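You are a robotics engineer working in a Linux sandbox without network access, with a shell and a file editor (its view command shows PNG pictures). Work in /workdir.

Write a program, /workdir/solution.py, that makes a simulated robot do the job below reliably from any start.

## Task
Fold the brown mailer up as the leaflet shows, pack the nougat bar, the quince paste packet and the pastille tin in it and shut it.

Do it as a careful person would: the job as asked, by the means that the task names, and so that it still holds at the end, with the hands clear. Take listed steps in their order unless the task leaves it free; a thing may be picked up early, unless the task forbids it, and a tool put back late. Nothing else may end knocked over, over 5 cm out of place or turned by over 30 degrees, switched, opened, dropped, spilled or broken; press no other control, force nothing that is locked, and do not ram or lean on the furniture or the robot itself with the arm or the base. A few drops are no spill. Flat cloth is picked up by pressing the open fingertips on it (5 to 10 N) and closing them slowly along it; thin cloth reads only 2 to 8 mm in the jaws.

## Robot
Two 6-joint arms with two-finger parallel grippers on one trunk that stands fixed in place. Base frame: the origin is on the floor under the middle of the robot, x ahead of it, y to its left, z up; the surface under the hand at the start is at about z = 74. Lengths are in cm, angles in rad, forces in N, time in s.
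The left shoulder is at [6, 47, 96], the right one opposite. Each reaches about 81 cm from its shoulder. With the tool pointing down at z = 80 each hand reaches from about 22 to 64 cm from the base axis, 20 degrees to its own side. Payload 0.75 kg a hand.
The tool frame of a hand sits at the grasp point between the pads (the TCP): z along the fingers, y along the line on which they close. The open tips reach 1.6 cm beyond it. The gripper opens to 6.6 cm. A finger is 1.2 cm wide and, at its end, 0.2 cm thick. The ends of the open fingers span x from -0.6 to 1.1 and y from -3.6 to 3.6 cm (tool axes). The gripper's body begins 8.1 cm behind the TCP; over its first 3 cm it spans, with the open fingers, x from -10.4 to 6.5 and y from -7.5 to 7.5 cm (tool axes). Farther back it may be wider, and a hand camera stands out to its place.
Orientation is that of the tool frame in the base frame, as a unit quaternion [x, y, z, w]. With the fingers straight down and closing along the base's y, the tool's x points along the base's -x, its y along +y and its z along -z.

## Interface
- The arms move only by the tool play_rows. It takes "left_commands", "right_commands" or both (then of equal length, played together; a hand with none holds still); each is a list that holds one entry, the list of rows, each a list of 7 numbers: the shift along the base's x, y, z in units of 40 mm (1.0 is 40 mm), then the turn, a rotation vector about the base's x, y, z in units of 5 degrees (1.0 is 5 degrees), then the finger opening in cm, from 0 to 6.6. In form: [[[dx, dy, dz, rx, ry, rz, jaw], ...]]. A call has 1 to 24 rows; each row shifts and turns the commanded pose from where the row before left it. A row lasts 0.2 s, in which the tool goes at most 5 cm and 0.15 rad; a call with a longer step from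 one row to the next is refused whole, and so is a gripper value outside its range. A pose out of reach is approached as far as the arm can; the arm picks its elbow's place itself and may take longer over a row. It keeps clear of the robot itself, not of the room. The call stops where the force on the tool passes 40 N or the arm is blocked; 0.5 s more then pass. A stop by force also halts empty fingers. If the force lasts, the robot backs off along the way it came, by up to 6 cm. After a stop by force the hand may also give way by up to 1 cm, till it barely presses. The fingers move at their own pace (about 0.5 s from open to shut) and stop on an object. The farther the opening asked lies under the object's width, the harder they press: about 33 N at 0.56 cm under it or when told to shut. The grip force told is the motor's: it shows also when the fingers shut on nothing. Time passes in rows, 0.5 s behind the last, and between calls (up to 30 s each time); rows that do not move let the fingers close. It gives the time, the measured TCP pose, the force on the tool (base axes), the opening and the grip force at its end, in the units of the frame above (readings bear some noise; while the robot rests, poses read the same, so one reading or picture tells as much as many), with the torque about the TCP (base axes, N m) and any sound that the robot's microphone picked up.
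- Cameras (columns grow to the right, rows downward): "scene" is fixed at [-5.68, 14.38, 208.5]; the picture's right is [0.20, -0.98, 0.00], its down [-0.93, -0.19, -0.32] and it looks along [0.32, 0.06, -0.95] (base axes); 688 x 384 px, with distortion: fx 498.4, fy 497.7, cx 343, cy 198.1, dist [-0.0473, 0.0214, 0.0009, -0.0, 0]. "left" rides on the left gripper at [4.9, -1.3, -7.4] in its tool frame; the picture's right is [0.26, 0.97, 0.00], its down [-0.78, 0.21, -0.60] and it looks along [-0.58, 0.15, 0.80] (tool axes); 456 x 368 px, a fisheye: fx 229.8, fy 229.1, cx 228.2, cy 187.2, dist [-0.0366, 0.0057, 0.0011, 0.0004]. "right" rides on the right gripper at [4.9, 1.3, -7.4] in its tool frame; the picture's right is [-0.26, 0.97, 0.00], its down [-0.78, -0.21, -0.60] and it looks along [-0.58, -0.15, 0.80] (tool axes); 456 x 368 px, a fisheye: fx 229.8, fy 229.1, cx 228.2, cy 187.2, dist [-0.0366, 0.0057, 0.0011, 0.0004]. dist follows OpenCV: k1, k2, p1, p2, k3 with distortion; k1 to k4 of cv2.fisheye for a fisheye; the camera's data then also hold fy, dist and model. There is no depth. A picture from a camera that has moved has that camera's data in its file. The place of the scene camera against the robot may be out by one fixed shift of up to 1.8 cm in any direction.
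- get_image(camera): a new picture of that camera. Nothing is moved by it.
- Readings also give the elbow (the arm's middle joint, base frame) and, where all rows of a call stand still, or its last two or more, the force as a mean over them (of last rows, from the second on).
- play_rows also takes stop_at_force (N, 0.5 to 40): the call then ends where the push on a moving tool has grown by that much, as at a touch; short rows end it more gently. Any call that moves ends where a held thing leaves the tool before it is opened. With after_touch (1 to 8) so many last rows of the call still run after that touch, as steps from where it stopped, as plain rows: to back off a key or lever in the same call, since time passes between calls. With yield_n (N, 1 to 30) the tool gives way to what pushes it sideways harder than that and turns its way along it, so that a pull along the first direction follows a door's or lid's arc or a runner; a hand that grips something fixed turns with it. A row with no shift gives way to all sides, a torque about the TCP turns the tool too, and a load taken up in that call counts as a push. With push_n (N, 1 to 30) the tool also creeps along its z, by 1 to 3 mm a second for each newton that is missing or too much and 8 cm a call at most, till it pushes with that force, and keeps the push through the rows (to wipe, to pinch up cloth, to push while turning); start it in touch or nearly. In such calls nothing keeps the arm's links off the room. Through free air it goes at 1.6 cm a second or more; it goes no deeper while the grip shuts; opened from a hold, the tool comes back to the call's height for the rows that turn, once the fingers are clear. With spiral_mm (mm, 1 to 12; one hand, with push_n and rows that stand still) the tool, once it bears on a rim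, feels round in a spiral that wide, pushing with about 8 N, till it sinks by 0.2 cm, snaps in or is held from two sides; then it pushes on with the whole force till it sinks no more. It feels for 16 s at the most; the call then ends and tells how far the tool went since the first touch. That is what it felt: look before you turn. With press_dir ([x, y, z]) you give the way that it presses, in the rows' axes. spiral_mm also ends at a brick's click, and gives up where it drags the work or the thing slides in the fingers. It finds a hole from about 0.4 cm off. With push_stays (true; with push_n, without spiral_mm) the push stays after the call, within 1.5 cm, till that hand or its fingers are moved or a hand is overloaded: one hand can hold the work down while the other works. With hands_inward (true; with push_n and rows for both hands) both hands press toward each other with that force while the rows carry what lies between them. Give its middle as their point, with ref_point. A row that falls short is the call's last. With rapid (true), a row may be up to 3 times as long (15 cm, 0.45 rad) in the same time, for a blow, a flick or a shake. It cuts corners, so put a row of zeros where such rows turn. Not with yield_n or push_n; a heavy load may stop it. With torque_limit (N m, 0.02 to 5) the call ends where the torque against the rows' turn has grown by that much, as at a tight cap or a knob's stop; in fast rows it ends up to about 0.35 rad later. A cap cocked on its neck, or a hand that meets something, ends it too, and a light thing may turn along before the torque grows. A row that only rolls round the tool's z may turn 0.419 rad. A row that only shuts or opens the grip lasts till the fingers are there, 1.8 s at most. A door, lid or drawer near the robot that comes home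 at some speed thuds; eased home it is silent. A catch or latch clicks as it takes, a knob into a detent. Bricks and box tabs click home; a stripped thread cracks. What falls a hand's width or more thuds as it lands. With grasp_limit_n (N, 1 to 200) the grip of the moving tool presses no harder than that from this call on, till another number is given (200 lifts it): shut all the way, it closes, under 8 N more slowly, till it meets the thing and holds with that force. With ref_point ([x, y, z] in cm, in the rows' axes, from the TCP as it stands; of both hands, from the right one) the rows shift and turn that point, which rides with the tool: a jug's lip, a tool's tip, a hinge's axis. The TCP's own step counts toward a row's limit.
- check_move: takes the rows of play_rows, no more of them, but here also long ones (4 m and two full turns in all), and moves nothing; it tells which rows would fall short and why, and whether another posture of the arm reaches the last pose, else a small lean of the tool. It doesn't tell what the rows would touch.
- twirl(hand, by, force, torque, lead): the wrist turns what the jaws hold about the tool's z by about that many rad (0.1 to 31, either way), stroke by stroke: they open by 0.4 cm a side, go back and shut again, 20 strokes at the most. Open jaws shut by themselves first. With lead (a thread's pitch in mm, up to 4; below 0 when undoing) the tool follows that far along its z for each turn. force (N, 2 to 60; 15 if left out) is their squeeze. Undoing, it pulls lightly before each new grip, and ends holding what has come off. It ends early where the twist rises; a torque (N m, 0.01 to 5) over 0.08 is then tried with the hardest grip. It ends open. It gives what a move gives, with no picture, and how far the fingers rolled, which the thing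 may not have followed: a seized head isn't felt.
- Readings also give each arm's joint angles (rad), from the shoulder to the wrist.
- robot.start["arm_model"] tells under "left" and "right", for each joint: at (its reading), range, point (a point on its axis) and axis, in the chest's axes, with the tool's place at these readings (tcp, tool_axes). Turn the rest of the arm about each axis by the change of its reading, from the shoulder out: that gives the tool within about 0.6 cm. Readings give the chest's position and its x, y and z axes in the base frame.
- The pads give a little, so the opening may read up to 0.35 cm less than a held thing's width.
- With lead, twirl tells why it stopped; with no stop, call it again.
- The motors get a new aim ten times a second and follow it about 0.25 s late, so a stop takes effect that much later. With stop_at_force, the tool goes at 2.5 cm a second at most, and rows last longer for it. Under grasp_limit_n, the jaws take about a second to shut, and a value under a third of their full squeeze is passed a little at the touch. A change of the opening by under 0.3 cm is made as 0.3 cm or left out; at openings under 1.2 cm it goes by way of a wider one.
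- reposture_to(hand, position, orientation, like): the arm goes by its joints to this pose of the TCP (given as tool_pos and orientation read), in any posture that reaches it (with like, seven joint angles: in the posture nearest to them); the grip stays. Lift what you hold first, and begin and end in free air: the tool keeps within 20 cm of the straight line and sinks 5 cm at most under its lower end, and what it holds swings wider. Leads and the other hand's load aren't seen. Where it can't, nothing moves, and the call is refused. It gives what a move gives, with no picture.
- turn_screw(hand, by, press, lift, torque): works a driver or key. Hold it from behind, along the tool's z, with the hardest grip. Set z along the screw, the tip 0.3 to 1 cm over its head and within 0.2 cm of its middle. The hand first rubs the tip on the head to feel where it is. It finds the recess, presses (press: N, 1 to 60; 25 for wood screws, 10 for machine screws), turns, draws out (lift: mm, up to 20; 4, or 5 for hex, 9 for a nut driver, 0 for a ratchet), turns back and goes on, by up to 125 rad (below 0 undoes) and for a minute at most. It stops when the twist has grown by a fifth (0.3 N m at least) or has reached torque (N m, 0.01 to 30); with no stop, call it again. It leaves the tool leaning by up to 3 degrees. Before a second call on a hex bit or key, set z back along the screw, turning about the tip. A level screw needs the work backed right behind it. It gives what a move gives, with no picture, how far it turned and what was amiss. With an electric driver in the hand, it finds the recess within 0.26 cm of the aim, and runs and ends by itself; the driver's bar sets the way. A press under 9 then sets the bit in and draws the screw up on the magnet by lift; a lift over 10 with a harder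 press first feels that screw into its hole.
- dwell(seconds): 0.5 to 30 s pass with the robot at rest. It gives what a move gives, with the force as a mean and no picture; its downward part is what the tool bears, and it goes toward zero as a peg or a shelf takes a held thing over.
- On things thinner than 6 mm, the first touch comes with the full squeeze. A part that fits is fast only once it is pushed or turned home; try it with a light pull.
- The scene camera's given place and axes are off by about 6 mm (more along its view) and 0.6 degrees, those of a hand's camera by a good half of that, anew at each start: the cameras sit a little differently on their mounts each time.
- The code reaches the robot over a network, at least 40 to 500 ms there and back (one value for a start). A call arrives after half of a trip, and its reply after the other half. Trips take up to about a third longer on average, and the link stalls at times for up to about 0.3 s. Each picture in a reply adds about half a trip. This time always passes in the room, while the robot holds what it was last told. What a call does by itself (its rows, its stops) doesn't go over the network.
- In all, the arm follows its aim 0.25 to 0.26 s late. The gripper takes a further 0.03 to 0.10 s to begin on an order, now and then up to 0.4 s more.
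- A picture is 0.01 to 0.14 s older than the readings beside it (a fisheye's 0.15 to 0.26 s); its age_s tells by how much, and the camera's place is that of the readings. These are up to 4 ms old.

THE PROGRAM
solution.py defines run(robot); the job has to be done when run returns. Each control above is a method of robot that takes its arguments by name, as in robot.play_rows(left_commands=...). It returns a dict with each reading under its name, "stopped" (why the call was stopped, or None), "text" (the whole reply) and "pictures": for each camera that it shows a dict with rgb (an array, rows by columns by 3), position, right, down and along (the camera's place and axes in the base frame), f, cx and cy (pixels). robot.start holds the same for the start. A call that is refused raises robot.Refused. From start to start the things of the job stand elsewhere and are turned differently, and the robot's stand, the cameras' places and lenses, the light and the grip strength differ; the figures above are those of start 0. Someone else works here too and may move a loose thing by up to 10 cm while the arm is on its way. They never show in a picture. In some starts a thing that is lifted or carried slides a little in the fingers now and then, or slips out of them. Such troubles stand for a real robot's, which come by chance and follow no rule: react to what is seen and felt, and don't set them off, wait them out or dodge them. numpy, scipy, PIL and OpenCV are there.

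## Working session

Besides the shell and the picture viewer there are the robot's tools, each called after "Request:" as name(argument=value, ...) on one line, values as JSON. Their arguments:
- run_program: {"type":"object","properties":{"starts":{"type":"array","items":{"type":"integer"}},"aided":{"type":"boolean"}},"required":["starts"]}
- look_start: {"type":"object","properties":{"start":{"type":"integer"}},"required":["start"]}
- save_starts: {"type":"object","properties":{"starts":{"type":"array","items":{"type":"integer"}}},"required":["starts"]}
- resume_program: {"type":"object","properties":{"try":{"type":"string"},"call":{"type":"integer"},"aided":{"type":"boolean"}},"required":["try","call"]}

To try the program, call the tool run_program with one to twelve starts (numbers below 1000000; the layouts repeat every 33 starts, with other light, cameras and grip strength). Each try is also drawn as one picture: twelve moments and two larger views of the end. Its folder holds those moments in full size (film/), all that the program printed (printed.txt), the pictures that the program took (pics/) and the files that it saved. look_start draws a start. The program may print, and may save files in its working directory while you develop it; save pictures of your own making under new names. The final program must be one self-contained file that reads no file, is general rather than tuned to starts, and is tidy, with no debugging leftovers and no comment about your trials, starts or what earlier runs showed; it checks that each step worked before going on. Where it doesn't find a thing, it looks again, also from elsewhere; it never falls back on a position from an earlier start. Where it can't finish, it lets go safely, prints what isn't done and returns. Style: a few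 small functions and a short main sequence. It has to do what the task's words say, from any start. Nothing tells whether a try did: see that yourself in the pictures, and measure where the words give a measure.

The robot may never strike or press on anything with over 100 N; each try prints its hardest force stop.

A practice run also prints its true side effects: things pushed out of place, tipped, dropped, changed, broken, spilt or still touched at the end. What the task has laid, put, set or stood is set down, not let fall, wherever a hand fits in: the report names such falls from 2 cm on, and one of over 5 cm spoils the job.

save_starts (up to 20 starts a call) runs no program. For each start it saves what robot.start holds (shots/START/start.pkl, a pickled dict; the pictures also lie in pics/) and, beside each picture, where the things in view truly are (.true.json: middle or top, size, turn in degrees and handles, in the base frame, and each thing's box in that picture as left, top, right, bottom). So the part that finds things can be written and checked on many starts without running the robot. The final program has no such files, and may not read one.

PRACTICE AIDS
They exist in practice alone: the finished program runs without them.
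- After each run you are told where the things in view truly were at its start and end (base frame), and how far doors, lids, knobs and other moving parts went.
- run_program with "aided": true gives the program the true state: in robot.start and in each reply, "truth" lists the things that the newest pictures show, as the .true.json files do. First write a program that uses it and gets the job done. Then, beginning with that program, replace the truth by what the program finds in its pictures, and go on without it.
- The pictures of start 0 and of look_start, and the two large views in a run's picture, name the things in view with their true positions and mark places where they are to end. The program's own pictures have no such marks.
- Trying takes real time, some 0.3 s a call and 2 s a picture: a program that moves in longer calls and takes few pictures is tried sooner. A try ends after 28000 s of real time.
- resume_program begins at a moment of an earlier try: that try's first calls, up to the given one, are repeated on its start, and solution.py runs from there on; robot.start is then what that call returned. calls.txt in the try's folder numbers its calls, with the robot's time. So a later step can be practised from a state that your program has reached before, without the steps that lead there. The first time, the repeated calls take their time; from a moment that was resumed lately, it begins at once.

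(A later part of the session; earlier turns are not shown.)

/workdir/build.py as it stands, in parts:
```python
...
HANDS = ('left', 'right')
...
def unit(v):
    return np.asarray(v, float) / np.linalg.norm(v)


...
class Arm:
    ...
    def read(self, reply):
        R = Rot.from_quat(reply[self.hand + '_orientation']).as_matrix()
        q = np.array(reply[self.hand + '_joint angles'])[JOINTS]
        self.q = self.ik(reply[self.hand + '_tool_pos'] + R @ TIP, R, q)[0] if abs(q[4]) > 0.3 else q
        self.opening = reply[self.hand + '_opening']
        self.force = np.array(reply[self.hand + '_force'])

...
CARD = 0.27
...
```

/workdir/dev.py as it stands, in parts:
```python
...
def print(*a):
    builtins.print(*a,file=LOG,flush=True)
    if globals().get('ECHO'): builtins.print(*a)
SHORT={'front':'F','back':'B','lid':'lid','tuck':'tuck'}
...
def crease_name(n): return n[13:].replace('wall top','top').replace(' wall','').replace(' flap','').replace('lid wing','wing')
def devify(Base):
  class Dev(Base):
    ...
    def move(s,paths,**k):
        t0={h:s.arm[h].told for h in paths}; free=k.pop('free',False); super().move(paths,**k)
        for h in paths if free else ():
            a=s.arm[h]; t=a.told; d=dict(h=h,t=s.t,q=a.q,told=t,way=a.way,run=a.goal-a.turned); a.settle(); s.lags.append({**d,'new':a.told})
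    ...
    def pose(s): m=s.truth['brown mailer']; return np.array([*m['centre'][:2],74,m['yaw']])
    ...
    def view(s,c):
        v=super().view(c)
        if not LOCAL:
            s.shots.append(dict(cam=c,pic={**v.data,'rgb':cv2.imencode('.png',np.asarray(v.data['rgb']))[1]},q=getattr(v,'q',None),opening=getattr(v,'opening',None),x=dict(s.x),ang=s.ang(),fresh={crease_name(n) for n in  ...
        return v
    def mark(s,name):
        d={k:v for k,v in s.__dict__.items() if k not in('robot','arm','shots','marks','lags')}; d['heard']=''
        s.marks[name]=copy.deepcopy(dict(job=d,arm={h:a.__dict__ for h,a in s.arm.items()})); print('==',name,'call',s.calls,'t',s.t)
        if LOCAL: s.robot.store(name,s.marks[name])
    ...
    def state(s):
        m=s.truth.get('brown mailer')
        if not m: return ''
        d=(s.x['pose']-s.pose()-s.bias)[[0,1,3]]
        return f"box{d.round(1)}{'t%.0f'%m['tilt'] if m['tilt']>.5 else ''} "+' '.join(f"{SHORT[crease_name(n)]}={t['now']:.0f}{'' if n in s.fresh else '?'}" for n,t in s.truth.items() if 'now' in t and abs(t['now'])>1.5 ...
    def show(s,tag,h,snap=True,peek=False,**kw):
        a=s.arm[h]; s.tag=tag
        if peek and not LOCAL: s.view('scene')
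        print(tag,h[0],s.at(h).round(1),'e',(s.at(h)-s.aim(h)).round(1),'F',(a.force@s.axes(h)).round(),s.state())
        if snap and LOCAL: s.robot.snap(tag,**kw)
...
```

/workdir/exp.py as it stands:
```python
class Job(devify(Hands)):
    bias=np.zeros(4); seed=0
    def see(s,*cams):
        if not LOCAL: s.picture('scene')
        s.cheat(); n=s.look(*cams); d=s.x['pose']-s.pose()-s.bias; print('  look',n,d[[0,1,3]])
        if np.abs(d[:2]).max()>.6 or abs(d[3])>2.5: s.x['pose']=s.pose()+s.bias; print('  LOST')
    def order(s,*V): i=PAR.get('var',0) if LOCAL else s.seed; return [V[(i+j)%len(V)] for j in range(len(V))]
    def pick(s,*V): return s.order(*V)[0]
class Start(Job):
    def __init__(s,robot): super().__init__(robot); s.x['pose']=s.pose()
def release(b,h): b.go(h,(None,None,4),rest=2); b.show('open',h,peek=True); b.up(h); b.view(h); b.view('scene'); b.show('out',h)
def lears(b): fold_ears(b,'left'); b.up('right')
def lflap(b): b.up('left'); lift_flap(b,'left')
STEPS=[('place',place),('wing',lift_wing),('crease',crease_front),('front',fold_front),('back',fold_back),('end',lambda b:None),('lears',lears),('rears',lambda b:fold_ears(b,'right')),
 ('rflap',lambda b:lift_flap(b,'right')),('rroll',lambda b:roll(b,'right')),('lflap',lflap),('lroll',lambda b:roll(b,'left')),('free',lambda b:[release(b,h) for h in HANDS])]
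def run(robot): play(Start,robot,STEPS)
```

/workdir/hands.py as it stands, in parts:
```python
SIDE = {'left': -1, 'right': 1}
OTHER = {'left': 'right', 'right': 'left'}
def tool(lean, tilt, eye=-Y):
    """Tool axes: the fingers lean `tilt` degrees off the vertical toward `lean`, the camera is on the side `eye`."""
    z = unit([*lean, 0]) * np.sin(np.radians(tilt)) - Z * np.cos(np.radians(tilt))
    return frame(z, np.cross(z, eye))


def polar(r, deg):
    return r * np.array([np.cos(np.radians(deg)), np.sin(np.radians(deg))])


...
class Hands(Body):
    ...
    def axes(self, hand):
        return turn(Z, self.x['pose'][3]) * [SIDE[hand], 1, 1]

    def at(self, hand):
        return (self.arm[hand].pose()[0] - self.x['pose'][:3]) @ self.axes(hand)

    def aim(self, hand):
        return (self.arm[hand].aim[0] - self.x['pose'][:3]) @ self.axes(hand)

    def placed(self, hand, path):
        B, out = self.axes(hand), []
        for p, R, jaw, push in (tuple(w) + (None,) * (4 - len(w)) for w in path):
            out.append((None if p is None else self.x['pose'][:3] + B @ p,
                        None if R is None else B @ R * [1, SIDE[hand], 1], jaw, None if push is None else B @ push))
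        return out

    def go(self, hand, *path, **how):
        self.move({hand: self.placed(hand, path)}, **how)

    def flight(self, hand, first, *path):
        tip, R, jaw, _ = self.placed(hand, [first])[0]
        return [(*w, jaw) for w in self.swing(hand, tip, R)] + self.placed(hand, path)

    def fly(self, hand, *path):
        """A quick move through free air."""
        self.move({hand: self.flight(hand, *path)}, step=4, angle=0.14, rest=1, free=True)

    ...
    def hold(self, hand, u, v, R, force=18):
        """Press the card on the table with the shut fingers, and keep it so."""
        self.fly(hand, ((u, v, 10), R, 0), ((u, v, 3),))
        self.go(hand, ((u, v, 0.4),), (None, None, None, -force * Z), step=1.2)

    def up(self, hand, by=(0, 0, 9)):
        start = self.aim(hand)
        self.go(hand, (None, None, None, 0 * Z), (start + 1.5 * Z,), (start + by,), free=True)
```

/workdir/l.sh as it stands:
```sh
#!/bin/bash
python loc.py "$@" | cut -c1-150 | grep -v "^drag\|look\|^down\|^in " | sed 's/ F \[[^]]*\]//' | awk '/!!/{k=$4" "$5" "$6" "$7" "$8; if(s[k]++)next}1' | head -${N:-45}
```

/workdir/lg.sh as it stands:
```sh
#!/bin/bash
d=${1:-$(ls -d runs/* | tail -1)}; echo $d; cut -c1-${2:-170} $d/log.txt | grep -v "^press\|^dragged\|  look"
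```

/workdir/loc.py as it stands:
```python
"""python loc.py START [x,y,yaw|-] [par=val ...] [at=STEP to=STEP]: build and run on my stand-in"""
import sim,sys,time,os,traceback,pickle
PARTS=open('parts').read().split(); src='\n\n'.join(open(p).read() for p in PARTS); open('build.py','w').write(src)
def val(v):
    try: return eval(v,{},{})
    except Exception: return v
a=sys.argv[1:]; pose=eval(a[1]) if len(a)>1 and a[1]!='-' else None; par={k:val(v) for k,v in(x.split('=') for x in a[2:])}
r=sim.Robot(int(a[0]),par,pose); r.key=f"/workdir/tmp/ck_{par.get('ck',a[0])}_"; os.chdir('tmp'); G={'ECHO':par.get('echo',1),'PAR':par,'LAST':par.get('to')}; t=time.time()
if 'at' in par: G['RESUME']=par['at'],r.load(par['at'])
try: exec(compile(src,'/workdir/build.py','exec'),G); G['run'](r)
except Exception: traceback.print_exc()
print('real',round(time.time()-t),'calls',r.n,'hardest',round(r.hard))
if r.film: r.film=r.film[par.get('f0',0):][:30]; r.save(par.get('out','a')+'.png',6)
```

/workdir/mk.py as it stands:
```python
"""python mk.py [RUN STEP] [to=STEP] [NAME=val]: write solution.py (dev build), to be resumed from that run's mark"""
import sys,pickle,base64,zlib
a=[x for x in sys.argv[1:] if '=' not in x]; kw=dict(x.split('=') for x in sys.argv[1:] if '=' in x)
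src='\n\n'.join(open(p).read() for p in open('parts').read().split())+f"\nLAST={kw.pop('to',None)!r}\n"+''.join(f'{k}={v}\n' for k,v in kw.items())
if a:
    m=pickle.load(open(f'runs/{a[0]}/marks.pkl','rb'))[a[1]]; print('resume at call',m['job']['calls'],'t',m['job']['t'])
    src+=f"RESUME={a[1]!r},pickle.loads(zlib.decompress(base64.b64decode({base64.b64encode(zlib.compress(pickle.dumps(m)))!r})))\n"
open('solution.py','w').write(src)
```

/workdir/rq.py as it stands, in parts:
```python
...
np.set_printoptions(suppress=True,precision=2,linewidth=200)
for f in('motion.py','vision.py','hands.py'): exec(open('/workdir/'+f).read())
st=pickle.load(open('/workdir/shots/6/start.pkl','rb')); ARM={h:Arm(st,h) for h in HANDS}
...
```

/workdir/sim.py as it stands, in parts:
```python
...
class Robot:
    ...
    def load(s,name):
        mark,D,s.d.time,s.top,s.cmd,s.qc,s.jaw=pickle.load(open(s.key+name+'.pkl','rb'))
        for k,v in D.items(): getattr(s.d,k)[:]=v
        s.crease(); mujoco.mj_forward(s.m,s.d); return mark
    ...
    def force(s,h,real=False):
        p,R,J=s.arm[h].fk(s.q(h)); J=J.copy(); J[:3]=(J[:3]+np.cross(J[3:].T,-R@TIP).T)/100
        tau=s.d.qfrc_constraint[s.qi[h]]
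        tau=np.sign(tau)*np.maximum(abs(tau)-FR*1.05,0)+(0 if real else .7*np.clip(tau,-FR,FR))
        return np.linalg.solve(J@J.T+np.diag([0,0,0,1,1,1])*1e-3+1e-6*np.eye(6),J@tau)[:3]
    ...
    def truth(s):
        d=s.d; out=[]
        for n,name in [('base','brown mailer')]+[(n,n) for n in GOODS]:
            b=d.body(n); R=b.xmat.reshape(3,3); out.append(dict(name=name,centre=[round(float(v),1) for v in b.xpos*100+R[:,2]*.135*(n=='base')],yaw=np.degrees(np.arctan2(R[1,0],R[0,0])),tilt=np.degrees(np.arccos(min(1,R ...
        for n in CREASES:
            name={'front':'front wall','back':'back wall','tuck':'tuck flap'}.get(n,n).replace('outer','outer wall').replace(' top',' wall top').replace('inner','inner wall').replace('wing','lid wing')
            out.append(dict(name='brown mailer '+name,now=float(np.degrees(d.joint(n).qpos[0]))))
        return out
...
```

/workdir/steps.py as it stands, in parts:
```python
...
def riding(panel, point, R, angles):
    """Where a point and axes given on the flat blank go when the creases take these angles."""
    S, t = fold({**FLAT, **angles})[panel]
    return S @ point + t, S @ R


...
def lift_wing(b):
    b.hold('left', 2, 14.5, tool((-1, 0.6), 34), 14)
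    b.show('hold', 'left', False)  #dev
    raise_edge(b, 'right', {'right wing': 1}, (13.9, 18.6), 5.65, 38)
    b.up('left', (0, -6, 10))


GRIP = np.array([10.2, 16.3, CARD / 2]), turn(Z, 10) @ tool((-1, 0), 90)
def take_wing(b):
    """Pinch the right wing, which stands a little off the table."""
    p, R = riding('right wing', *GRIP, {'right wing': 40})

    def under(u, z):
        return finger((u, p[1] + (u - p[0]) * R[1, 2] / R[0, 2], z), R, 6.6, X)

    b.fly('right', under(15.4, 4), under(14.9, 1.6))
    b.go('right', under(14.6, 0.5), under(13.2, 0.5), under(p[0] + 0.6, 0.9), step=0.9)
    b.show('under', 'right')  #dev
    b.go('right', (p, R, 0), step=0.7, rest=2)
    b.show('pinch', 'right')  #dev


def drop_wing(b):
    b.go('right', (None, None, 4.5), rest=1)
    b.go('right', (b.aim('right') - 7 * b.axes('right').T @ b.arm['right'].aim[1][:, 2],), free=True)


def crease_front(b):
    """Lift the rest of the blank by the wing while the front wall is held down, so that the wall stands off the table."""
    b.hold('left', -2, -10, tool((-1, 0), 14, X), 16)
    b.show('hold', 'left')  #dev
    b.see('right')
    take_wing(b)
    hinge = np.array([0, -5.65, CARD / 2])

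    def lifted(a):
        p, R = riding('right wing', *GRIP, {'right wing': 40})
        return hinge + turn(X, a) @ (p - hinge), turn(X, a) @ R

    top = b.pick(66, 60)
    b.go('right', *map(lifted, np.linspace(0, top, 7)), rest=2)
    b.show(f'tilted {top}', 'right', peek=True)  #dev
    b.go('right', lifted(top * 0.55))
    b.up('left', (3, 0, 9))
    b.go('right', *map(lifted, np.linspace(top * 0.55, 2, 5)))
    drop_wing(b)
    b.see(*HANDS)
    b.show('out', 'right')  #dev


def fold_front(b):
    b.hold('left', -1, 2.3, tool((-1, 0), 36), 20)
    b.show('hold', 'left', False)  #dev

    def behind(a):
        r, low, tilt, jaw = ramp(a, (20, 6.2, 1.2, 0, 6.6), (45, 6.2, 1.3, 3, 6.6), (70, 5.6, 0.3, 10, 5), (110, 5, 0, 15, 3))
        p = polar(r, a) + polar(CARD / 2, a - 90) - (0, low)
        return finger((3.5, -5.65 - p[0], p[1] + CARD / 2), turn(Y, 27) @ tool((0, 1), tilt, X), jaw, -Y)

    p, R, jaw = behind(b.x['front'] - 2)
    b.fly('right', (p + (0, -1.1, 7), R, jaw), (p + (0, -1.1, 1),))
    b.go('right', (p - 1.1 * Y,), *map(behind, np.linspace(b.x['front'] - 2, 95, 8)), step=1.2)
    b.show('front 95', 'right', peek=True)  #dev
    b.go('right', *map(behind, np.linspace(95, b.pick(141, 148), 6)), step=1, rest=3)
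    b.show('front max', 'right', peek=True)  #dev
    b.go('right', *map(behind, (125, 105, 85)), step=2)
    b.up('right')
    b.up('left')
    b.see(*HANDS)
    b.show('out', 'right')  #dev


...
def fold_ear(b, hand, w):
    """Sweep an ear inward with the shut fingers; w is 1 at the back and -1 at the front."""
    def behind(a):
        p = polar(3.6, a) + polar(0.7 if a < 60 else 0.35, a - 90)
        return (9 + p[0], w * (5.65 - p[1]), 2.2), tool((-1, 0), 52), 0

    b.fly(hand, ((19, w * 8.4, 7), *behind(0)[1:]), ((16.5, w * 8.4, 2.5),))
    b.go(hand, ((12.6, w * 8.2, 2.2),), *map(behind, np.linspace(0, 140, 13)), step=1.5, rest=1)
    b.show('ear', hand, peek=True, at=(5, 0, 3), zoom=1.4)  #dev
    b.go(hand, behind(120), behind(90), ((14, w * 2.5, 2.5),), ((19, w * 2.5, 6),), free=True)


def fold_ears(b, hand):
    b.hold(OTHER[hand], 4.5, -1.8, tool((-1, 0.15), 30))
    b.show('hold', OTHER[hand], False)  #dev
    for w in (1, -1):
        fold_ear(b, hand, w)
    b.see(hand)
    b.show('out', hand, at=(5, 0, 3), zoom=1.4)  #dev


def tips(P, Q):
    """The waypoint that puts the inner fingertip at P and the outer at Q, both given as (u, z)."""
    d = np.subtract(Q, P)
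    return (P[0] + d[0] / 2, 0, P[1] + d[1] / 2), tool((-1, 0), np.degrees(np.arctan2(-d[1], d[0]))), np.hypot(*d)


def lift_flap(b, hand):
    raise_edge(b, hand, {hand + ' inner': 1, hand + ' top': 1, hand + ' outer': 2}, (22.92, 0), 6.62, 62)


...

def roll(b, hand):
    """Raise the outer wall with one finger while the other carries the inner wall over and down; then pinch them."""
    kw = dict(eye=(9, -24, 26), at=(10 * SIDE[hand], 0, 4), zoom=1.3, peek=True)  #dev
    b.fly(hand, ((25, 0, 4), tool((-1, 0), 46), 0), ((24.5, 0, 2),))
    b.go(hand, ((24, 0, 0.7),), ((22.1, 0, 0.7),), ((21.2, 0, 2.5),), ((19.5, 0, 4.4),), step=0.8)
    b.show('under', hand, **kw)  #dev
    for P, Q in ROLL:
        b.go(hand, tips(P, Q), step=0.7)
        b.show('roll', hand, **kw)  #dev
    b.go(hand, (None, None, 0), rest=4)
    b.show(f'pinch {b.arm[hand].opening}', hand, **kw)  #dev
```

```bash
cd /workdir; python - <<'E'
s=open('steps.py').read()
s=s.replace("p, R = riding('right wing', *GRIP, {'right wing': 40})\n        return hinge","p, R = riding('right wing', *GRIP, {'right wing': max(20, 40 - 0.4 * a)})\n        return hinge")
open('steps.py','w').write(s)
E
N=100 ./l.sh 6 - at=crease
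```

```text
== crease call 28 t 47.5
   !! call 3: near left rail / platform 2
hold l [ -1.8 -10.1   0.4] e [ 0.2 -0.1  0. ] box[ 0.1 -0.  -0.5] Rw=36
under r [ 8.2 16.4  3.4] e [-0. -0.  0.] box[ 0.  -0.  -0.4] Rw=36
pinch r [ 9.8 16.5  1.4] e [0.  0.2 0.1] box[ 0.  -0.1 -0.9]t1 lid=-2 Rw=38
tilted 66 r [10.1  2.8 20.7] e [-0.   0.1  0.2] box[ 3.  -0.2 -0.5]t62 F=61 B=9 lid=-4 Rw=25
out r [15.4 17.4  6.5] e [-0. -0. -0.] box[ 0.1  0.  -0.1] F=33 lid=-2 Rw=35
== front call 45 t 77.1
hold l [-0.9  2.2  0.3] e [ 0.1 -0.1 -0.1] box[ 0.1  0.  -0.1] F=33 lid=-2 Rw=35
   !! call 20: near right finger1 / platform 0
   !! call 21: near right rail / platform 2
front 95 r [ 3.8 -3.8  5.5] e [ 0.1 -0.3 -0.1] box[ 0.1  0.  -0.1] F=94 lid=-2 Rw=35
   !! call 22: near left rail / right finger-1 0
front max r [ 3.7 -0.6  3.8] e [ 0.  -0.2  0.1] box[ 0.1  0.  -0.1] F=140 lid=-2 Rw=35
out r [ 3.8 -4.1 14.7] e [-0.  -0.1  0. ] box[ 0.   0.2 -0.1] F=77 Rw=35
== back call 56 t 100.3
   !! call 29: near left finger-1 / right finger-1 1
   !! call 29: near left d405 / right rail 0
   !! call 30: near left link4 / right d405 -3
   !! call 30: near left link3 / right d405 -3
   !! call 31: near left motor / right finger1 -1
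   !! call 31: near left d405 / platform 0
hold l [-2.9 -2.3  0.4] e [ 0.1 -0.1  0. ] box[ 0.   0.2 -0.1] F=77 Rw=35
   !! call 34: near left eye / right finger1 0
under r [ 8.3 16.5  3.4] e [0. 0. 0.] box[ 0.1  0.1 -0.1] F=76 Rw=34
pinch r [ 9.9 16.5  1.4] e [0.1 0.2 0. ] box[ 0.1  0.  -0.5] F=76 B=2 lid=-2 Rw=40
back max r [10.   1.1  8.8] e [-0.1  0.3  0.9] box[ 0.1  0.1 -0.1] F=76 B=139 lid=-66 Rw=29
out r [16.3  6.3 13.2] e [0. 0. 0.] box[ 0.   0.1 -0.1] F=76 B=70 lid=-35 Rw=29
== end call 72 t 137.1
== lears call 72 t 137.1
   !! call 46: near left finger1 / right rail -1
hold r [ 4.8 -2.   0.2] e [ 0.3 -0.2 -0.2] box[ 0.   0.1 -0. ] F=76 B=70 lid=-35 Rw=29
   !! call 50: right d405 touches right wing
   !! call 50: left d405 touches left wing
ear l [6.8 3.5 2.1] e [ 0.4  0.4 -0.1] box[-0.3  0.2  1.7] F=76 B=70 lid=-36 Lbe=129 Rw=29 Lw=2
ear l [ 6.6 -3.   2.1] e [ 0.1  0.1 -0.1] box[-0.3  0.3  1.7] F=79 B=70 lid=-36 Lfe=144 Lbe=71 Rw=29
out l [19.1 -3.4  6. ] e [-0.  0. -0.] box[0.  0.1 0. ] F=75 B=70 lid=-36 Lfe=79 Lbe=71 Rw=29
== rears call 85 t 173.5
hold l [ 4.5 -1.7  0.4] e [ 0.   0.1 -0. ] box[ 0.  -0.  -0.1] F=75 B=68 lid=-36 Lfe=42 Lbe=71 Rw=29
ear r [6.6 3.1 2.1] e [ 0.1  0.  -0.1] box[ 0.  -0.  -0.3] F=74 B=77 lid=-36 Lfe=44 Rbe=138 Lbe=71 Rw=29
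   !! call 63: near right eye / platform 2
ear r [ 6.7 -3.   2. ] e [ 0.2  0.1 -0.2] box[ 0.  -0.  -0.3] F=73 B=70 lid=-36 Rfe=133 Lfe=45 Rbe=76 Lbe=71 Rw=29
out r [19.1 -2.7  6. ] e [-0.  0. -0.] box[0.1 0.1 0.1] F=73 B=70 lid=-36 Rfe=73 Lfe=45 Rbe=76 Lbe=71 Rw=29
== rflap call 95 t 199.7
lift 14 4 0.0 r [16.8 -0.   7.8] e [ 0. -0. -0.] box[ 0.1 -0.1  0.1] F=72 B=70 lid=-36 Rt=15 Ri=26 Rfe=73 Lfe=46 Rbe=76 Lbe=71 Rw=29
off r [21.8  0.1  3.8] e [ 0. -0. -0.] box[ 0.1 -0.   0. ] F=72 B=70 lid=-36 Rt=15 Ri=26 Rfe=73 Lfe=46 Rbe=76 Lbe=71 Rw=29
== rroll call 104 t 217.1
under r [19.6 -0.   4.4] e [ 0.1 -0.  -0. ] box[ 0.1 -0.   0. ] F=72 B=70 lid=-36 Ro=3 Rt=21 Ri=32 Rfe=73 Lfe=47 Rbe=76 Lbe=71 Rw=2
roll r [17.1 -0.   4.4] e [ 0. -0.  0.] box[ 0.1 -0.   0. ] F=72 B=70 lid=-36 Ro=6 Rt=43 Ri=42 Rfe=73 Lfe=47 Rbe=76 Lbe=71 Rw=29
roll r [14.2  0.   5.1] e [ 0.8  0.  -0.3] box[ 0.1 -0.1 -0.2] F=72 B=70 lid=-36 Ro=18 Rt=100 Ri=23 Rfe=74 Lfe=47 Rbe=76 Lbe=71 Rw=29
roll r [11.   0.2  6.3] e [0.1 0.2 0.1] box[ 0.1 -0.2 -0.5] F=71 B=69 lid=-36 Ro=25 Rt=100 Ri=40 Rfe=104 Lfe=49 Rbe=103 Lbe=71 Rw=29
roll r [8.8 0.1 6.6] e [ 0.1  0.1 -0. ] box[ 0.1 -0.3 -0.5] F=71 B=68 lid=-36 Ro=25 Rt=98 Ri=41 Rfe=101 Lfe=49 Rbe=100 Lbe=71 Rw=29
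roll r [7.7 0.  5.7] e [0.2 0.  0.1] box[ 0.1 -0.3 -0.5] F=71 B=68 lid=-36 Ro=25 Rt=100 Ri=41 Rfe=104 Lfe=50 Rbe=102 Lbe=71 Rw=29
roll r [7.9 0.  3.9] e [0.2 0.  0.1] box[ 0.1 -0.3 -0.5] F=71 B=67 lid=-36 Ro=18 Rt=100 Ri=53 Rfe=99 Lfe=50 Rbe=98 Lbe=71 Rw=29
roll r [8.3 0.  2.9] e [0.  0.  0.2] box[ 0.1 -0.3 -0.5] F=71 B=67 lid=-36 Ro=10 Rt=100 Ri=62 Rfe=90 Lfe=50 Rbe=90 Lbe=71 Rw=29
roll r [8.6 0.  2.8] e [-0.1  0.   0.2] box[ 0.1 -0.3 -0.6] F=71 B=67 lid=-36 Ro=10 Rt=99 Ri=63 Rfe=90 Lfe=50 Rbe=90 Lbe=71 Rw=29
pinch 0.0 r [8.8 0.  2.8] e [0.  0.  0.2] box[ 0.1 -0.3 -0.6] F=71 B=67 lid=-36 Ro=11 Rt=97 Ri=65 Rfe=90 Lfe=50 Rbe=90 Lbe=71 Rw=29
== lflap call 115 t 239.3
lift 14 4 0 l [16.8  0.   7.8] e [0. 0. 0.] box[-0.   2.5 -1.3] F=70 B=64 lid=-36 Ro=9 Rt=57 Ri=39 Rfe=73 Lfe=65 Rbe=76 Lbe=71 Rw=29
off l [24.2  0.1  3.8] e [0. 0. 0.] box[ 0.1 -0.  -0.2] F=70 B=64 lid=-36 Ro=9 Rt=57 Ri=39 Rfe=73 Lfe=65 Rbe=76 Lbe=71 Rw=29
lift 20 6 0 l [16.9  0.   8.2] e [ 0.  0. -0.] box[-0.   2.5 -1. ] F=70 B=63 lid=-36 Ro=10 Lo=2 Rt=57 Ri=39 Rfe=73 Lfe=66 Rbe=75 Lbe=7
off l [24.3  0.   4.1] e [-0. -0.  0.] box[ 0.1  0.1 -0.2] F=70 B=63 lid=-36 Ro=10 Lo=2 Rt=56 Ri=39 Rfe=73 Lfe=66 Rbe=75 Lbe=71 Rw=29
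lift 12 6 0.78 l [16.7  0.   7.8] e [0. 0. 0.] box[0.5 4.4 0. ]t8 F=70 B=64 lid=-36 Ro=10 Lo=8 Rt=56 Lt=8 Ri=39 Li=8 Rfe=73 Lfe=66 Rbe
off l [25.6 -0.1  3.7] e [ 0. -0.  0.] box[ 0.1  0.  -0.2] F=70 B=61 lid=-37 Ro=10 Rt=56 Lt=5 Ri=39 Li=6 Rfe=73 Lfe=66 Rbe=75 Lbe=70 R
== lroll call 143 t 285.5
under l [19.5 -0.   4.4] e [ 0. -0. -0.] box[-0.1  3.1 -2.9]t16 F=70 B=62 lid=-37 Ro=10 Lo=6 Rt=56 Lt=5 Ri=39 Li=6 Rfe=73 Lfe=66 Rbe=7
roll l [17.1 -0.   4.4] e [ 0. -0. -0.] box[ 0.2  6.  -3.2]t14 F=70 B=61 lid=-37 Ro=11 Lo=8 Rt=56 Lt=6 Ri=38 Li=7 Rfe=73 Lfe=66 Rbe=75
roll l [13.4  0.   5.3] e [ 0.  0. -0.] box[ 0.4  8.9 -2. ]t7 F=70 B=62 lid=-37 Ro=11 Lo=10 Rt=56 Lt=7 Ri=38 Li=8 Rfe=73 Lfe=57 Rbe=75
roll l [10.9 -0.   6.1] e [ 0.1 -0.  -0.1] box[ 0.8 10.9 -0.7]t6 F=69 B=62 lid=-37 Ro=11 Lo=12 Rt=56 Lt=11 Ri=38 Li=11 Rfe=73 Lfe=54 R
roll l [ 8.7 -0.   6.6] e [ 0.1 -0.  -0.1] box[ 1.4 12.9  0.4]t4 F=68 B=63 lid=-37 Ro=11 Lo=15 Rt=56 Lt=17 Ri=38 Li=15 Rfe=73 Lfe=60 R
roll l [ 7.6 -0.   5.5] e [ 0.1 -0.  -0.1] box[ 1.5 15.8 -0.1]t2 F=68 B=63 lid=-37 Ro=11 Lo=14 Rt=56 Lt=14 Ri=38 Li=12 Rfe=73 Lfe=6
roll l [ 7.6 -0.   3.9] e [-0. -0.  0.] box[ 1.6 16.5 -1.1]t1 F=68 B=63 lid=-37 Ro=11 Lo=4 Rt=56 Lt=8 Ri=38 Li=7 Rfe=73 Lfe=66 Rbe=
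roll l [ 8.3 -0.   2.8] e [ 0. -0.  0.] box[ 1.6 16.5 -1.1]t1 F=68 B=63 lid=-37 Ro=11 Lo=4 Rt=56 Lt=8 Ri=38 Li=7 Rfe=73 Lfe=66 Rbe=
roll l [8.7 0.  2.6] e [-0.  0. -0.] box[ 1.6 16.5 -1.1]t1 F=68 B=63 lid=-37 Ro=11 Lo=4 Rt=56 Lt=8 Ri=38 Li=7 Rfe=73 Lfe=66 Rbe=75 
pinch 0 l [ 8.7 -0.   2.6] e [-0. -0. -0.] box[ 1.6 16.5 -1.1]t1 F=68 B=63 lid=-37 Ro=11 Lo=4 Rt=56 Lt=8 Ri=38 Li=7 Rfe=73 Lfe=66 R
== free call 154 t 306.7
open l [ 8.7 -0.   2.6] e [-0. -0. -0.] box[ 1.6 16.5 -1.1]t1 F=68 B=63 lid=-37 Ro=11 Lo=4 Rt=56 Lt=8 Ri=38 Li=7 Rfe=72 Lfe=66 Rbe=
out l [ 8.7 -0.  11.6] e [-0. -0. -0.] box[ 1.6 16.5 -1.1]t1 F=68 B=63 lid=-37 Ro=11 Lo=4 Rt=56 Lt=8 Ri=38 Li=7 Rfe=72 Lfe=66 Rbe=75 L
open r [ 0.3 -1.   2.6] e [ 0. -0.  0.] box[ 1.6 16.5 -1.1]t1 F=68 B=63 lid=-37 Ro=11 Lo=4 Rt=56 Lt=8 Ri=38 Li=7 Rfe=72 Lfe=66 Rbe=75 
out r [ 0.3 -1.  11.6] e [-0. -0. -0.] box[ 1.6 16.5 -1.1]t1 F=68 B=63 lid=-37 Ro=11 Lo=4 Rt=56 Lt=8 Ri=38 Li=7 Rfe=72 Lfe=66 Rbe=75 L
== last call 162 t 313.5
time 313.5
real 58 calls 134 hardest 39
```

```bash
cd /workdir; python - <<'E'
s=open('dev.py').read()
a=s.index("        d=(s.x['pose']-s.pose()-s.bias)[[0,1,3]]"); b=s.index("    def show(")
s=s[:a]+'''        d=(s.x['pose']-s.pose()-s.bias)[[0,1,3]]; out=[]; said=s.__dict__.setdefault('said',{})
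        for n,t in s.truth.items():
            if 'now' in t and abs(t['now']-said.get(n,0))>2.5: said[n]=t['now']; out.append(f"{SHORT[crease_name(n)]}={t['now']:.0f}")
        return (f"box{d.round(1)}" if (abs(d)>[.35,.35,1.5]).any() else '')+('t%.0f '%m['tilt'] if m['tilt']>1.5 else ' ')+' '.join(out)
'''+s[b:]
s=s.replace("print(tag,h[0],s.at(h).round(1),'e',(s.at(h)-s.aim(h)).round(1),'F',(a.force@s.axes(h)).round(),s.state())",
 "e=s.at(h)-s.aim(h); F=a.force@s.axes(h); print(tag,h[0],*(['e',e.round(1)] if abs(e).max()>.35 else []),*(['F',F.round()] if abs(F).max()>13 else []),s.state())")
s=s.replace("print('==',name,'call',s.calls,'t',s.t)","print('==',name,s.calls,round(s.t))")
open('dev.py','w').write(s)
s=open('hands.py').read()
s=s[:s.index("    def up(self")]+'''    def away(self, *hands, by=(0, 0, 7)):
        """Take hands off the work, and to their own sides, from where their cameras see the mailer."""
        path = {}
        for hand in hands:
            start = self.aim(hand)
            path[hand] = self.placed(hand, [(None, None, None, 0 * Z), (start + 1.5 * unit(by),), (start + by,)])
        self.move(path)
        self.move({h: self.flight(h, ((17, -1, 14), tool((-1, 0), 22), 6.6)) for h in hands}, step=4, angle=0.14, rest=1, free=True)
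'''
open('hands.py','w').write(s)
s=open('steps.py').read()
s=s.replace("    b.up('left', (0, -6, 10))\n","    b.away('left', by=(3, -3, 7))\n")
s=s.replace("b.up('left', (3, 0, 9))","b.away('left')")
s=s.replace("    b.up('right')\n    b.up('left')\n","    b.away(*HANDS, by=(2, 0, 9))\n").replace("    drop_wing(b)\n    b.up('left')\n","    drop_wing(b)\n    b.away(*HANDS, by=(2, 0, 8))\n")
s=s.replace("""    b.go('right', (b.aim('right') - 7 * b.axes('right').T @ b.arm['right'].aim[1][:, 2],), free=True)""","""    b.go('right', (b.aim('right') - 7 * b.axes('right').T @ b.arm['right'].aim[1][:, 2],))""")
s=s.replace("""    drop_wing(b)
    b.see(*HANDS)""","""    drop_wing(b)
    b.away('right', by=(0, 0, 3))
    b.see(*HANDS)""")
s=s.replace("return (9 + p[0], w * (5.65 - p[1]), 2.2), tool((-1, 0), 52), 0","return (9 + p[0], w * (5.65 - p[1]), 2.2), tool((-1, 0.25 if w > 0 else 0), 52), 0")
s=s.replace("((19, w * 8.4, 7), *behind(0)[1:]), ((16.5, w * 8.4, 2.5),))","((19, w * 8.6, 7), *behind(0)[1:]), ((16.5, w * 8.6, 2.5),))").replace("((12.6, w * 8.2, 2.2),)","((12.6, w * 8.4, 2.2),)")
s=s.replace("b.hold(OTHER[hand], 4.5, -1.8, tool((-1, 0.15), 30))","b.hold(OTHER[hand], 3.6, -0.5, tool((-1, 0), 26, (0.35, -1, 0)))")
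s=s.replace("6.62, 62)","6.62, 40)")
s=s[:s.index("ROLL = ")]+'''def roll(b, hand):
    """Carry the flap up, over and down with one finger while the other backs the outer wall; then pinch the two walls."""
    kw = dict(eye=(9, -24, 26), at=(10 * SIDE[hand], 0, 4), zoom=1.3, peek=True)  #dev
    hinge, bent = np.array([9.33, CARD / 2]), b.x[hand + ' top'] + b.x[hand + ' inner']

    def on_flap(outer, bend, along):
        return (hinge + polar(6.51, outer) + polar(0.66, outer + bend / 2) + polar(along, outer + bend)
                + polar(CARD / 2, outer + bend - 90))

    def under(lift, inside):
        u, z = hinge + polar(np.linalg.norm(on_flap(0, bent, 6.42) - hinge) - inside, lift)
        return (u, 0, z),

    b.fly(hand, ((25, 0, 4), tool((-1, 0), 46), 0), ((24.5, 0, 2),))
    b.go(hand, ((24, 0, 0.7),), under(2.5, 0.6), under(10, 1.2), under(22, 1.6), under(36, 2), under(50, 2.3), step=0.8)
    b.show('under', hand, **kw)  #dev
    P = on_flap(68, max(bent, 25), 3.8)
    path = [tips(P, P + polar(2.5, -50))]
    for outer, bend, along, z in ((84, 45, 3.2, 5.2), (88, 70, 3.2, 5), (88, 95, 3.3, 4.7), (88, 120, 3.4, 4), (88, 145, 3.6, 3.1),
                                  (89, 170, 3.8, 2.5)):
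        path.append(tips(on_flap(outer, bend, along), hinge + polar(z, outer) + (CARD / 2, 0)))
    for w in path: b.go(hand, w, step=0.7); b.show('roll', hand, **kw)  #dev
    b.go(hand, (None, None, 0), rest=4)
    b.show(f'pinch {b.arm[hand].opening}', hand, **kw)  #dev
'''
open('steps.py','w').write(s)
s=open('exp.py').read()
s=s.replace("b.up(h); b.view(h)","b.away(h); b.view(h)").replace("b.up('right')","b.away(*HANDS,by=(2,0,8))").replace("b.up('left'); lift_flap","b.away('left',by=(1,0,9)); b.go('right',(None,None,None,-8*Z)); lift_flap")
open('exp.py','w').write(s)
E
N=100 ./l.sh 6 - at=crease f0=12
```

```text
== crease 28 48
   !! call 3: near left rail / platform 2
hold l  Rw=36
under r  
pinch r  
tilted 66 r box[ 3.  -0.2 -0.5]t62 F=61 B=9 lid=-4 Rw=25
out r  F=33 B=1 Rw=35
== front 48 86
hold l  
   !! call 23: near right finger1 / platform 2
   !! call 24: near right rail / platform 2
front 95 r  F=94
front max r  F=140
out r  F=77 lid=-0
== back 59 110
hold l  
under r  
pinch r  Rw=40
back max r e [-0.1  0.3  0.9]  B=139 lid=-66 Rw=29
out r  B=70 lid=-35
== end 76 149
== lears 76 149
hold r  
   !! call 52: right d405 touches lid
ear l  B=75 Lbe=138
ear l  F=81 B=70 Lfe=139 Lbe=76
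out l  F=77 Lfe=76
== rears 88 178
hold l  Lfe=71
   !! call 64: left d405 touches lid
ear r  B=76 Rbe=136
   !! call 66: near right eye / platform 0
ear r  F=82 B=70 Rfe=137 Rbe=75
out r  F=77 Rfe=75
== rflap 98 203
lift 14 4 0.0 r  Rt=8 Ri=30
off r  
== rroll 107 220
under r  Ro=33 Rt=13 Ri=34
roll r  F=75 Ro=59 Rt=19 Ri=38 Rfe=78
roll r e [-0.6  0.1  1.9]  B=68 Ro=79 Rt=62 Ri=36 Rfe=90 Rbe=104
roll r e [-0.9  0.2  2.1]  Ro=83 Rfe=98 Rbe=113
roll r e [-1.1  0.3  2.3]  
roll r e [-1.6  0.5  2.9]  B=71 Ro=87 Rfe=106 Rbe=122
roll r e [-2.2  0.7  3.7]  B=74 Ro=92 Rfe=116 Rbe=134
roll r e [-2.6  0.8  4.2]  F=78 B=77 Ro=96 Rfe=122 Rbe=142
pinch 0 r e [-2.2  0.9  3.8]  
== lflap 117 242
lift 14 4 0.01 l box[ 0.   0.4 -0.3] B=85 Ro=92 Lt=17 Ri=53 Li=47 Rfe=99 Rbe=123
off l box[ 0.2 -0.6 -1.6]t7 B=79 lid=-39 Ro=88 Lo=-6 Rt=63 Lt=6 Ri=86 Li=26 Rfe=89 Rbe=89 Rw=25
== lroll 129 261
under l box[ 0.5  0.5 -1.1]t24 F=81 Lo=-1 Rt=67 Ri=100 Li=22
roll l box[ 0.7  3.1 -2.6]t25 lid=-43 Lo=7 Rt=62 Lt=9 Ri=90 Li=28
roll l box[ 0.7  3.6 -2.7]t24 Lo=21 Rt=60
roll l box[ 0.7  3.7 -2.6]t22 Lo=43 Lfe=74
roll l box[ 0.8  4.8 -2.8]t17 lid=-40 Lo=58 Rt=55 Lt=6 Ri=83 Lfe=80 Lbe=80
   !! call 108: left rail touches left inner
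roll l box[ 0.9  6.5 -2.9]t13 Ro=85 Rt=50 Ri=73
roll l box[ 1.   8.7 -2.6]t9 F=77 B=68 Ro=53 Lo=49 Rt=40 Lt=10 Ri=57 Rfe=77 Lfe=76 Rbe=80 Lbe=76
roll l box[ 1.  10.9 -2.8] B=65 Lo=33
pinch 0 l box[ 1.  10.9 -2.8] 
== free 139 282
open l box[ 1.  11.8 -3.1] 
out l box[ 1.  11.8 -3.2] 
open r e [ 0.7 -0.6 -1.1] box[ 1.  11.8 -3.2] 
out r box[ 1.  11.8 -3.2] 
== last 149 293
time 293.3
real 40 calls 121 hardest 39
```

```bash
cd /workdir
python - <<'E'
s=open('exp.py').read()
s=s.replace("('end',lambda b:None),('lears',lears),","('end',lambda b:(b.away(*HANDS,by=(0,0,3)),b.see(*HANDS))),")
open('exp.py','w').write(s)
E
ls runs | tail -22 | tr '\n' ' '; python mk.py 022_start125 end to=rroll
```

```text
020_start6 020_start72 020_start92 021_start26 021_start39 021_start59 021_start6 022_start105 022_start125 022_start26 022_start39 022_start59 022_start6 022_start72 022_start92 023_start125 024_start105 024_start26 024_start39 024_start59 024_start6 024_start72 resume at call 176 t 304.3
```

Request:
resume_program(try="022_start125", call=176, aided=true)

```text
start 125: the program ran to its end; ended at 421 s after 74 calls; force stops 0; side effects: treat box is still touched; treat box right side is still touched; treat box right inner is still touched; picture: runs/025_start125/film.png
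truly, at the start (base frame, cm): brown mailer middle [35.4, 8.8, 74.1], turned -106.0 degrees; nougat bar middle [24.3, 36.8, 74.8], turned -24.0 degrees; brown mailer inside top [35.8, 8.7, 74.3], turned -106.0 degrees; quince paste packet middle [24.2, -23.4, 74.8], turned -14.0 degrees; pastille tin middle [45.0, 44.9, 74.8], turned -174.0 degrees; brown mailer right outer wall middle [31.8, -3.3, 74.1], turned to -0.0 degrees (shut 90.0, open 0.0); brown mailer right wall top middle [30.8, -6.7, 74.1], turned to 0.0 degrees (shut 90.0, open 0.0); brown mailer right front ear middle [23.7, 0.2, 74.1], turned to -0.0 degrees (shut 90.0, open 0.0); brown mailer right inner wall middle [29.8, -10.1, 74.1], turned to 0.0 degrees (shut 90.0, open 0.0); brown mailer right back ear middle [40.6, -4.7, 74.1], turned to 0.0 degrees (shut 90.0, open 0.0); brown mailer front wall middle [26.9, 11.3, 74.1], turned to 0.0 degrees (shut 90.0, open 0.0); brown mailer left inner wall middle [41.0, 27.7, 74.1], turned to 0.0 degrees (shut 90.0, open 0.0); brown mailer back wall middle [43.9, 6.3, 74.1], turned to -0.0 degrees (shut 90.0, open 0.0); brown mailer left wall top middle [40.0, 24.3, 74.1], turned to 0.0 degrees (shut 90.0, open 0.0); brown mailer right lid wing middle [49.3, -6.4, 74.1], turned to 0.0 degrees (shut 90.0, open 0.0); brown mailer left outer wall middle [38.9, 20.9, 74.1], turned to -0.0 degrees (shut 90.0, open 0.0)
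truly, at the end (base frame, cm): brown mailer middle [36.2, 1.6, 74.1], turned -95.0 degrees; nougat bar middle [24.3, 36.8, 74.8], turned -24.0 degrees; brown mailer inside top [36.6, 1.6, 74.3], turned -95.0 degrees; quince paste packet middle [24.2, -23.4, 74.8], turned -14.0 degrees; pastille tin middle [45.0, 44.9, 74.8], turned -174.0 degrees; brown mailer right wall top middle [35.4, -6.8, 80.9], turned to 19.9 degrees (shut 90.0, open 0.0); brown mailer right inner wall middle [35.7, -4.0, 79.5], turned to 96.5 degrees (shut 90.0, open 0.0); brown mailer right outer wall middle [35.4, -7.3, 77.4], turned to 96.7 degrees (shut 90.0, open 0.0); brown mailer right back ear middle [40.1, -7.1, 78.0], turned to 106.3 degrees (shut 90.0, open 0.0); brown mailer right front ear middle [30.7, -6.2, 78.0], turned to 105.5 degrees (shut 90.0, open 0.0); brown mailer front wall middle [29.3, 2.3, 77.1], turned to 65.1 degrees (shut 90.0, open 0.0); brown mailer back wall middle [43.2, 0.9, 77.1], turned to 66.2 degrees (shut 90.0, open 0.0); brown mailer left outer wall middle [37.4, 14.1, 74.2], turned to 0.1 degrees (shut 90.0, open 0.0); brown mailer left front ear middle [30.4, 13.7, 77.0], turned to 0.0 degrees (shut 90.0, open 0.0); brown mailer left back ear middle [44.2, 12.4, 77.0], turned to -1.0 degrees (shut 90.0, open 0.0); brown mailer left wall top middle [37.8, 17.7, 74.2], turned to 0.1 degrees (shut 90.0, open 0.0)
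truly, parts that move: brown mailer right outer wall turns from 90 (shut) to 0 (open) degrees: -0 at the start, -0 to 98.4 on the way, 96.7 at the end; brown mailer right wall top turns from 90 (shut) to 0 (open) degrees: 0 at the start, 0 to 55.7 on the way, 19.9 at the end; brown mailer right front ear turns from 90 (shut) to 0 (open) degrees: -0 at the start, -0 to 128.7 on the way, 105.5 at the end; brown mailer right inner wall turns from 90 (shut) to 0 (open) degrees: 0 at the start, -0.8 to 96.5 on the way, 96.5 at the end; brown mailer right back ear turns from 90 (shut) to 0 (open) degrees: 0 at the start, -1 to 138.8 on the way, 106.3 at the end; brown mailer front wall turns from 90 (shut) to 0 (open) degrees: 0 at the start, 0 to 71.9 on the way, 65.1 at the end; brown mailer left inner wall turns from 90 (shut) to 0 (open) degrees: 0 at the start, 0 to 0 on the way, -0 at the end; brown mailer back wall turns from 90 (shut) to 0 (open) degrees: -0 at the start, -0 to 73.3 on the way, 66.2 at the end
```

```bash
cd /workdir; ./lg.sh
```

```text
runs/025_start125
== end 176 304
== rears 182 312
hold l e [ 0.4 -0.3 -0.1] F [-11.  14.  16.]  F=72 B=73 Rw=23 lid=-31
ear r  Rbe=139 B=68
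ear r  Rfe=129 Rbe=71
out r  Rfe=66
== rflap 195 337
down r  
in 0.0 r e [ 0.2 -0.3 -0.4]  
lift 26 5 0.0 r  
off r  
down r  
in 4.48 r  
lift 14 3 3.85 r e [ 0.4 -0.  -0.3]  Ro=7 Rt=22 Ri=15
off r  Ro=0 Rt=5 Ri=-0
down r  
in 3.17 r e [ 0.7  0.3 -0.5]  
lift 20 8 0.38 r e [-0.4  0.1 -0.2]  Ro=16 Rt=25 Ri=19
off r  Ro=1 Rt=8 Ri=5
== rroll 231 397
under r  Ro=31 Rt=28 Ri=16
roll r  Ro=63 Rt=24 Rfe=76 Ri=14 Rbe=76 F=65
roll r  Ro=89 Rt=21 Rfe=89 Rbe=89
roll r  Ro=97 Rt=31 Rfe=107 Ri=17 Rbe=108
roll r  Rt=56 Ri=27
roll r e [-0.2  0.3  0.6]  Rt=52 Rfe=112 Ri=51 Rbe=114
roll r e [-0.9  0.4  1.9] F [12. -9. 22.]  Rt=44 Ri=62
roll r e [-1.3  0.4  2.8] F [ 14. -12.  28.]  Rt=21 Rfe=108 Ri=92 Rbe=109
pinch 2.65 r e [-1.2  0.4  2.8] F [ 16. -10.  33.]  Ri=96
== lflap 250 420
time 420.4
```

```bash
cd /workdir; ls runs/025_start125 runs/025_start125/film; python - <<'E'
import pickle,numpy as np
np.set_printoptions(suppress=True,precision=0,linewidth=200)
D=pickle.load(open('runs/025_start125/views.pkl','rb'))
for l in D['lags']: print(l['h'][0],round(l['t']),'lag',((l['told']-l['q'])*1e3),'corr',(l['new']-l['told'])*1e3,'run',np.clip(l['run']*1e3,-99,99))
E
```

```text
runs/025_start125:
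calls.txt
film
film.png
log.txt
marks.pkl
pics
printed.txt
solution.py
views.pkl

runs/025_start125/film:
00_305s.png
01_327s.png
02_337s.png
03_342s.png
04_357s.png
05_375s.png
06_379s.png
07_397s.png
08_408s.png
09_413s.png
10_417s.png
11_421s.png
l 312 lag [ -20.  -50.  146.   82. -158. -104.] corr [  17.   34. -138.  -80.  153.  106.] run [-99. -99.  99.  99.  -9.  99.]
r 312 lag [ -3.  -1.   0.  35. -17. -15.] corr [  6. -15.  -8. -37.  12.  17.] run [ 99. -99. -99. -99. -99.  99.]
l 316 lag [  5.  24. -15. -14.   5.  13.] corr [ -2.  -8.  23.  16. -10. -15.] run [ 99.  99.  30.  99. -99. -99.]
r 322 lag [  4.  22. -25. -19.  -3.  13.] corr [ -1.  -6.  17.  21.  -2. -15.] run [ 65.  99. -68.  99. -99. -99.]
r 329 lag [ -6. -22.  20.  11.   5. -14.] corr [  3.   6. -12. -13.  -0.  16.] run [-99. -99.  99. -99.  99.  88.]
r 330 lag [  3.  29. -17. -11.   4.   2.] corr [  0. -13.   9.  13.   1.  -4.] run [ 99.  99. -87.  99.  99. -99.]
r 337 lag [  0. -24.  11.   4.  -4.   6.] corr [-3.  8. -3. -6.  9. -4.] run [-99. -99.  99. -99.  99.  73.]
r 342 lag [ 1. 22. -2.  9. -1. -7.] corr [ 2. -6.  0. -7. -4.  5.] run [ 99.  99.   5.  99. -99. -99.]
r 356 lag [ -3.  19.   7.  27. -14. -27.] corr [  0.  -3.   1. -25.   9.  25.] run [-70.  66.  85.  99. -60. -99.]
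r 360 lag [ 6. 13.  1. -8.  3. 14.] corr [ -3.   3.   0.  10.  -8. -16.] run [ 99.  99.   6.  66. -99. -70.]
r 377 lag [ -6.  20.   6.  11. -13. -10.] corr [ 3. -4.  2. -9.  8.  8.] run [-58.  57.  99.  69. -99. -99.]
r 379 lag [ -5.  17.   3.   6.   3. -11.] corr [ 2. -1.  5. -4. -8.  9.] run [  9.  99.  99.  99. -99. -99.]
r 397 lag [ -4.  12.  11. -11.  -5.  14.] corr [  1.   4.  -3.  13.   0. -16.] run [-64.  61.  92.  99. -88. -99.]
r 401 lag [ -3.  17.  -8. -18.   1.   1.] corr [ 6. -1.  0. 20.  4. -3.] run [ 17.  99. -18.  99.  99. -99.]
```

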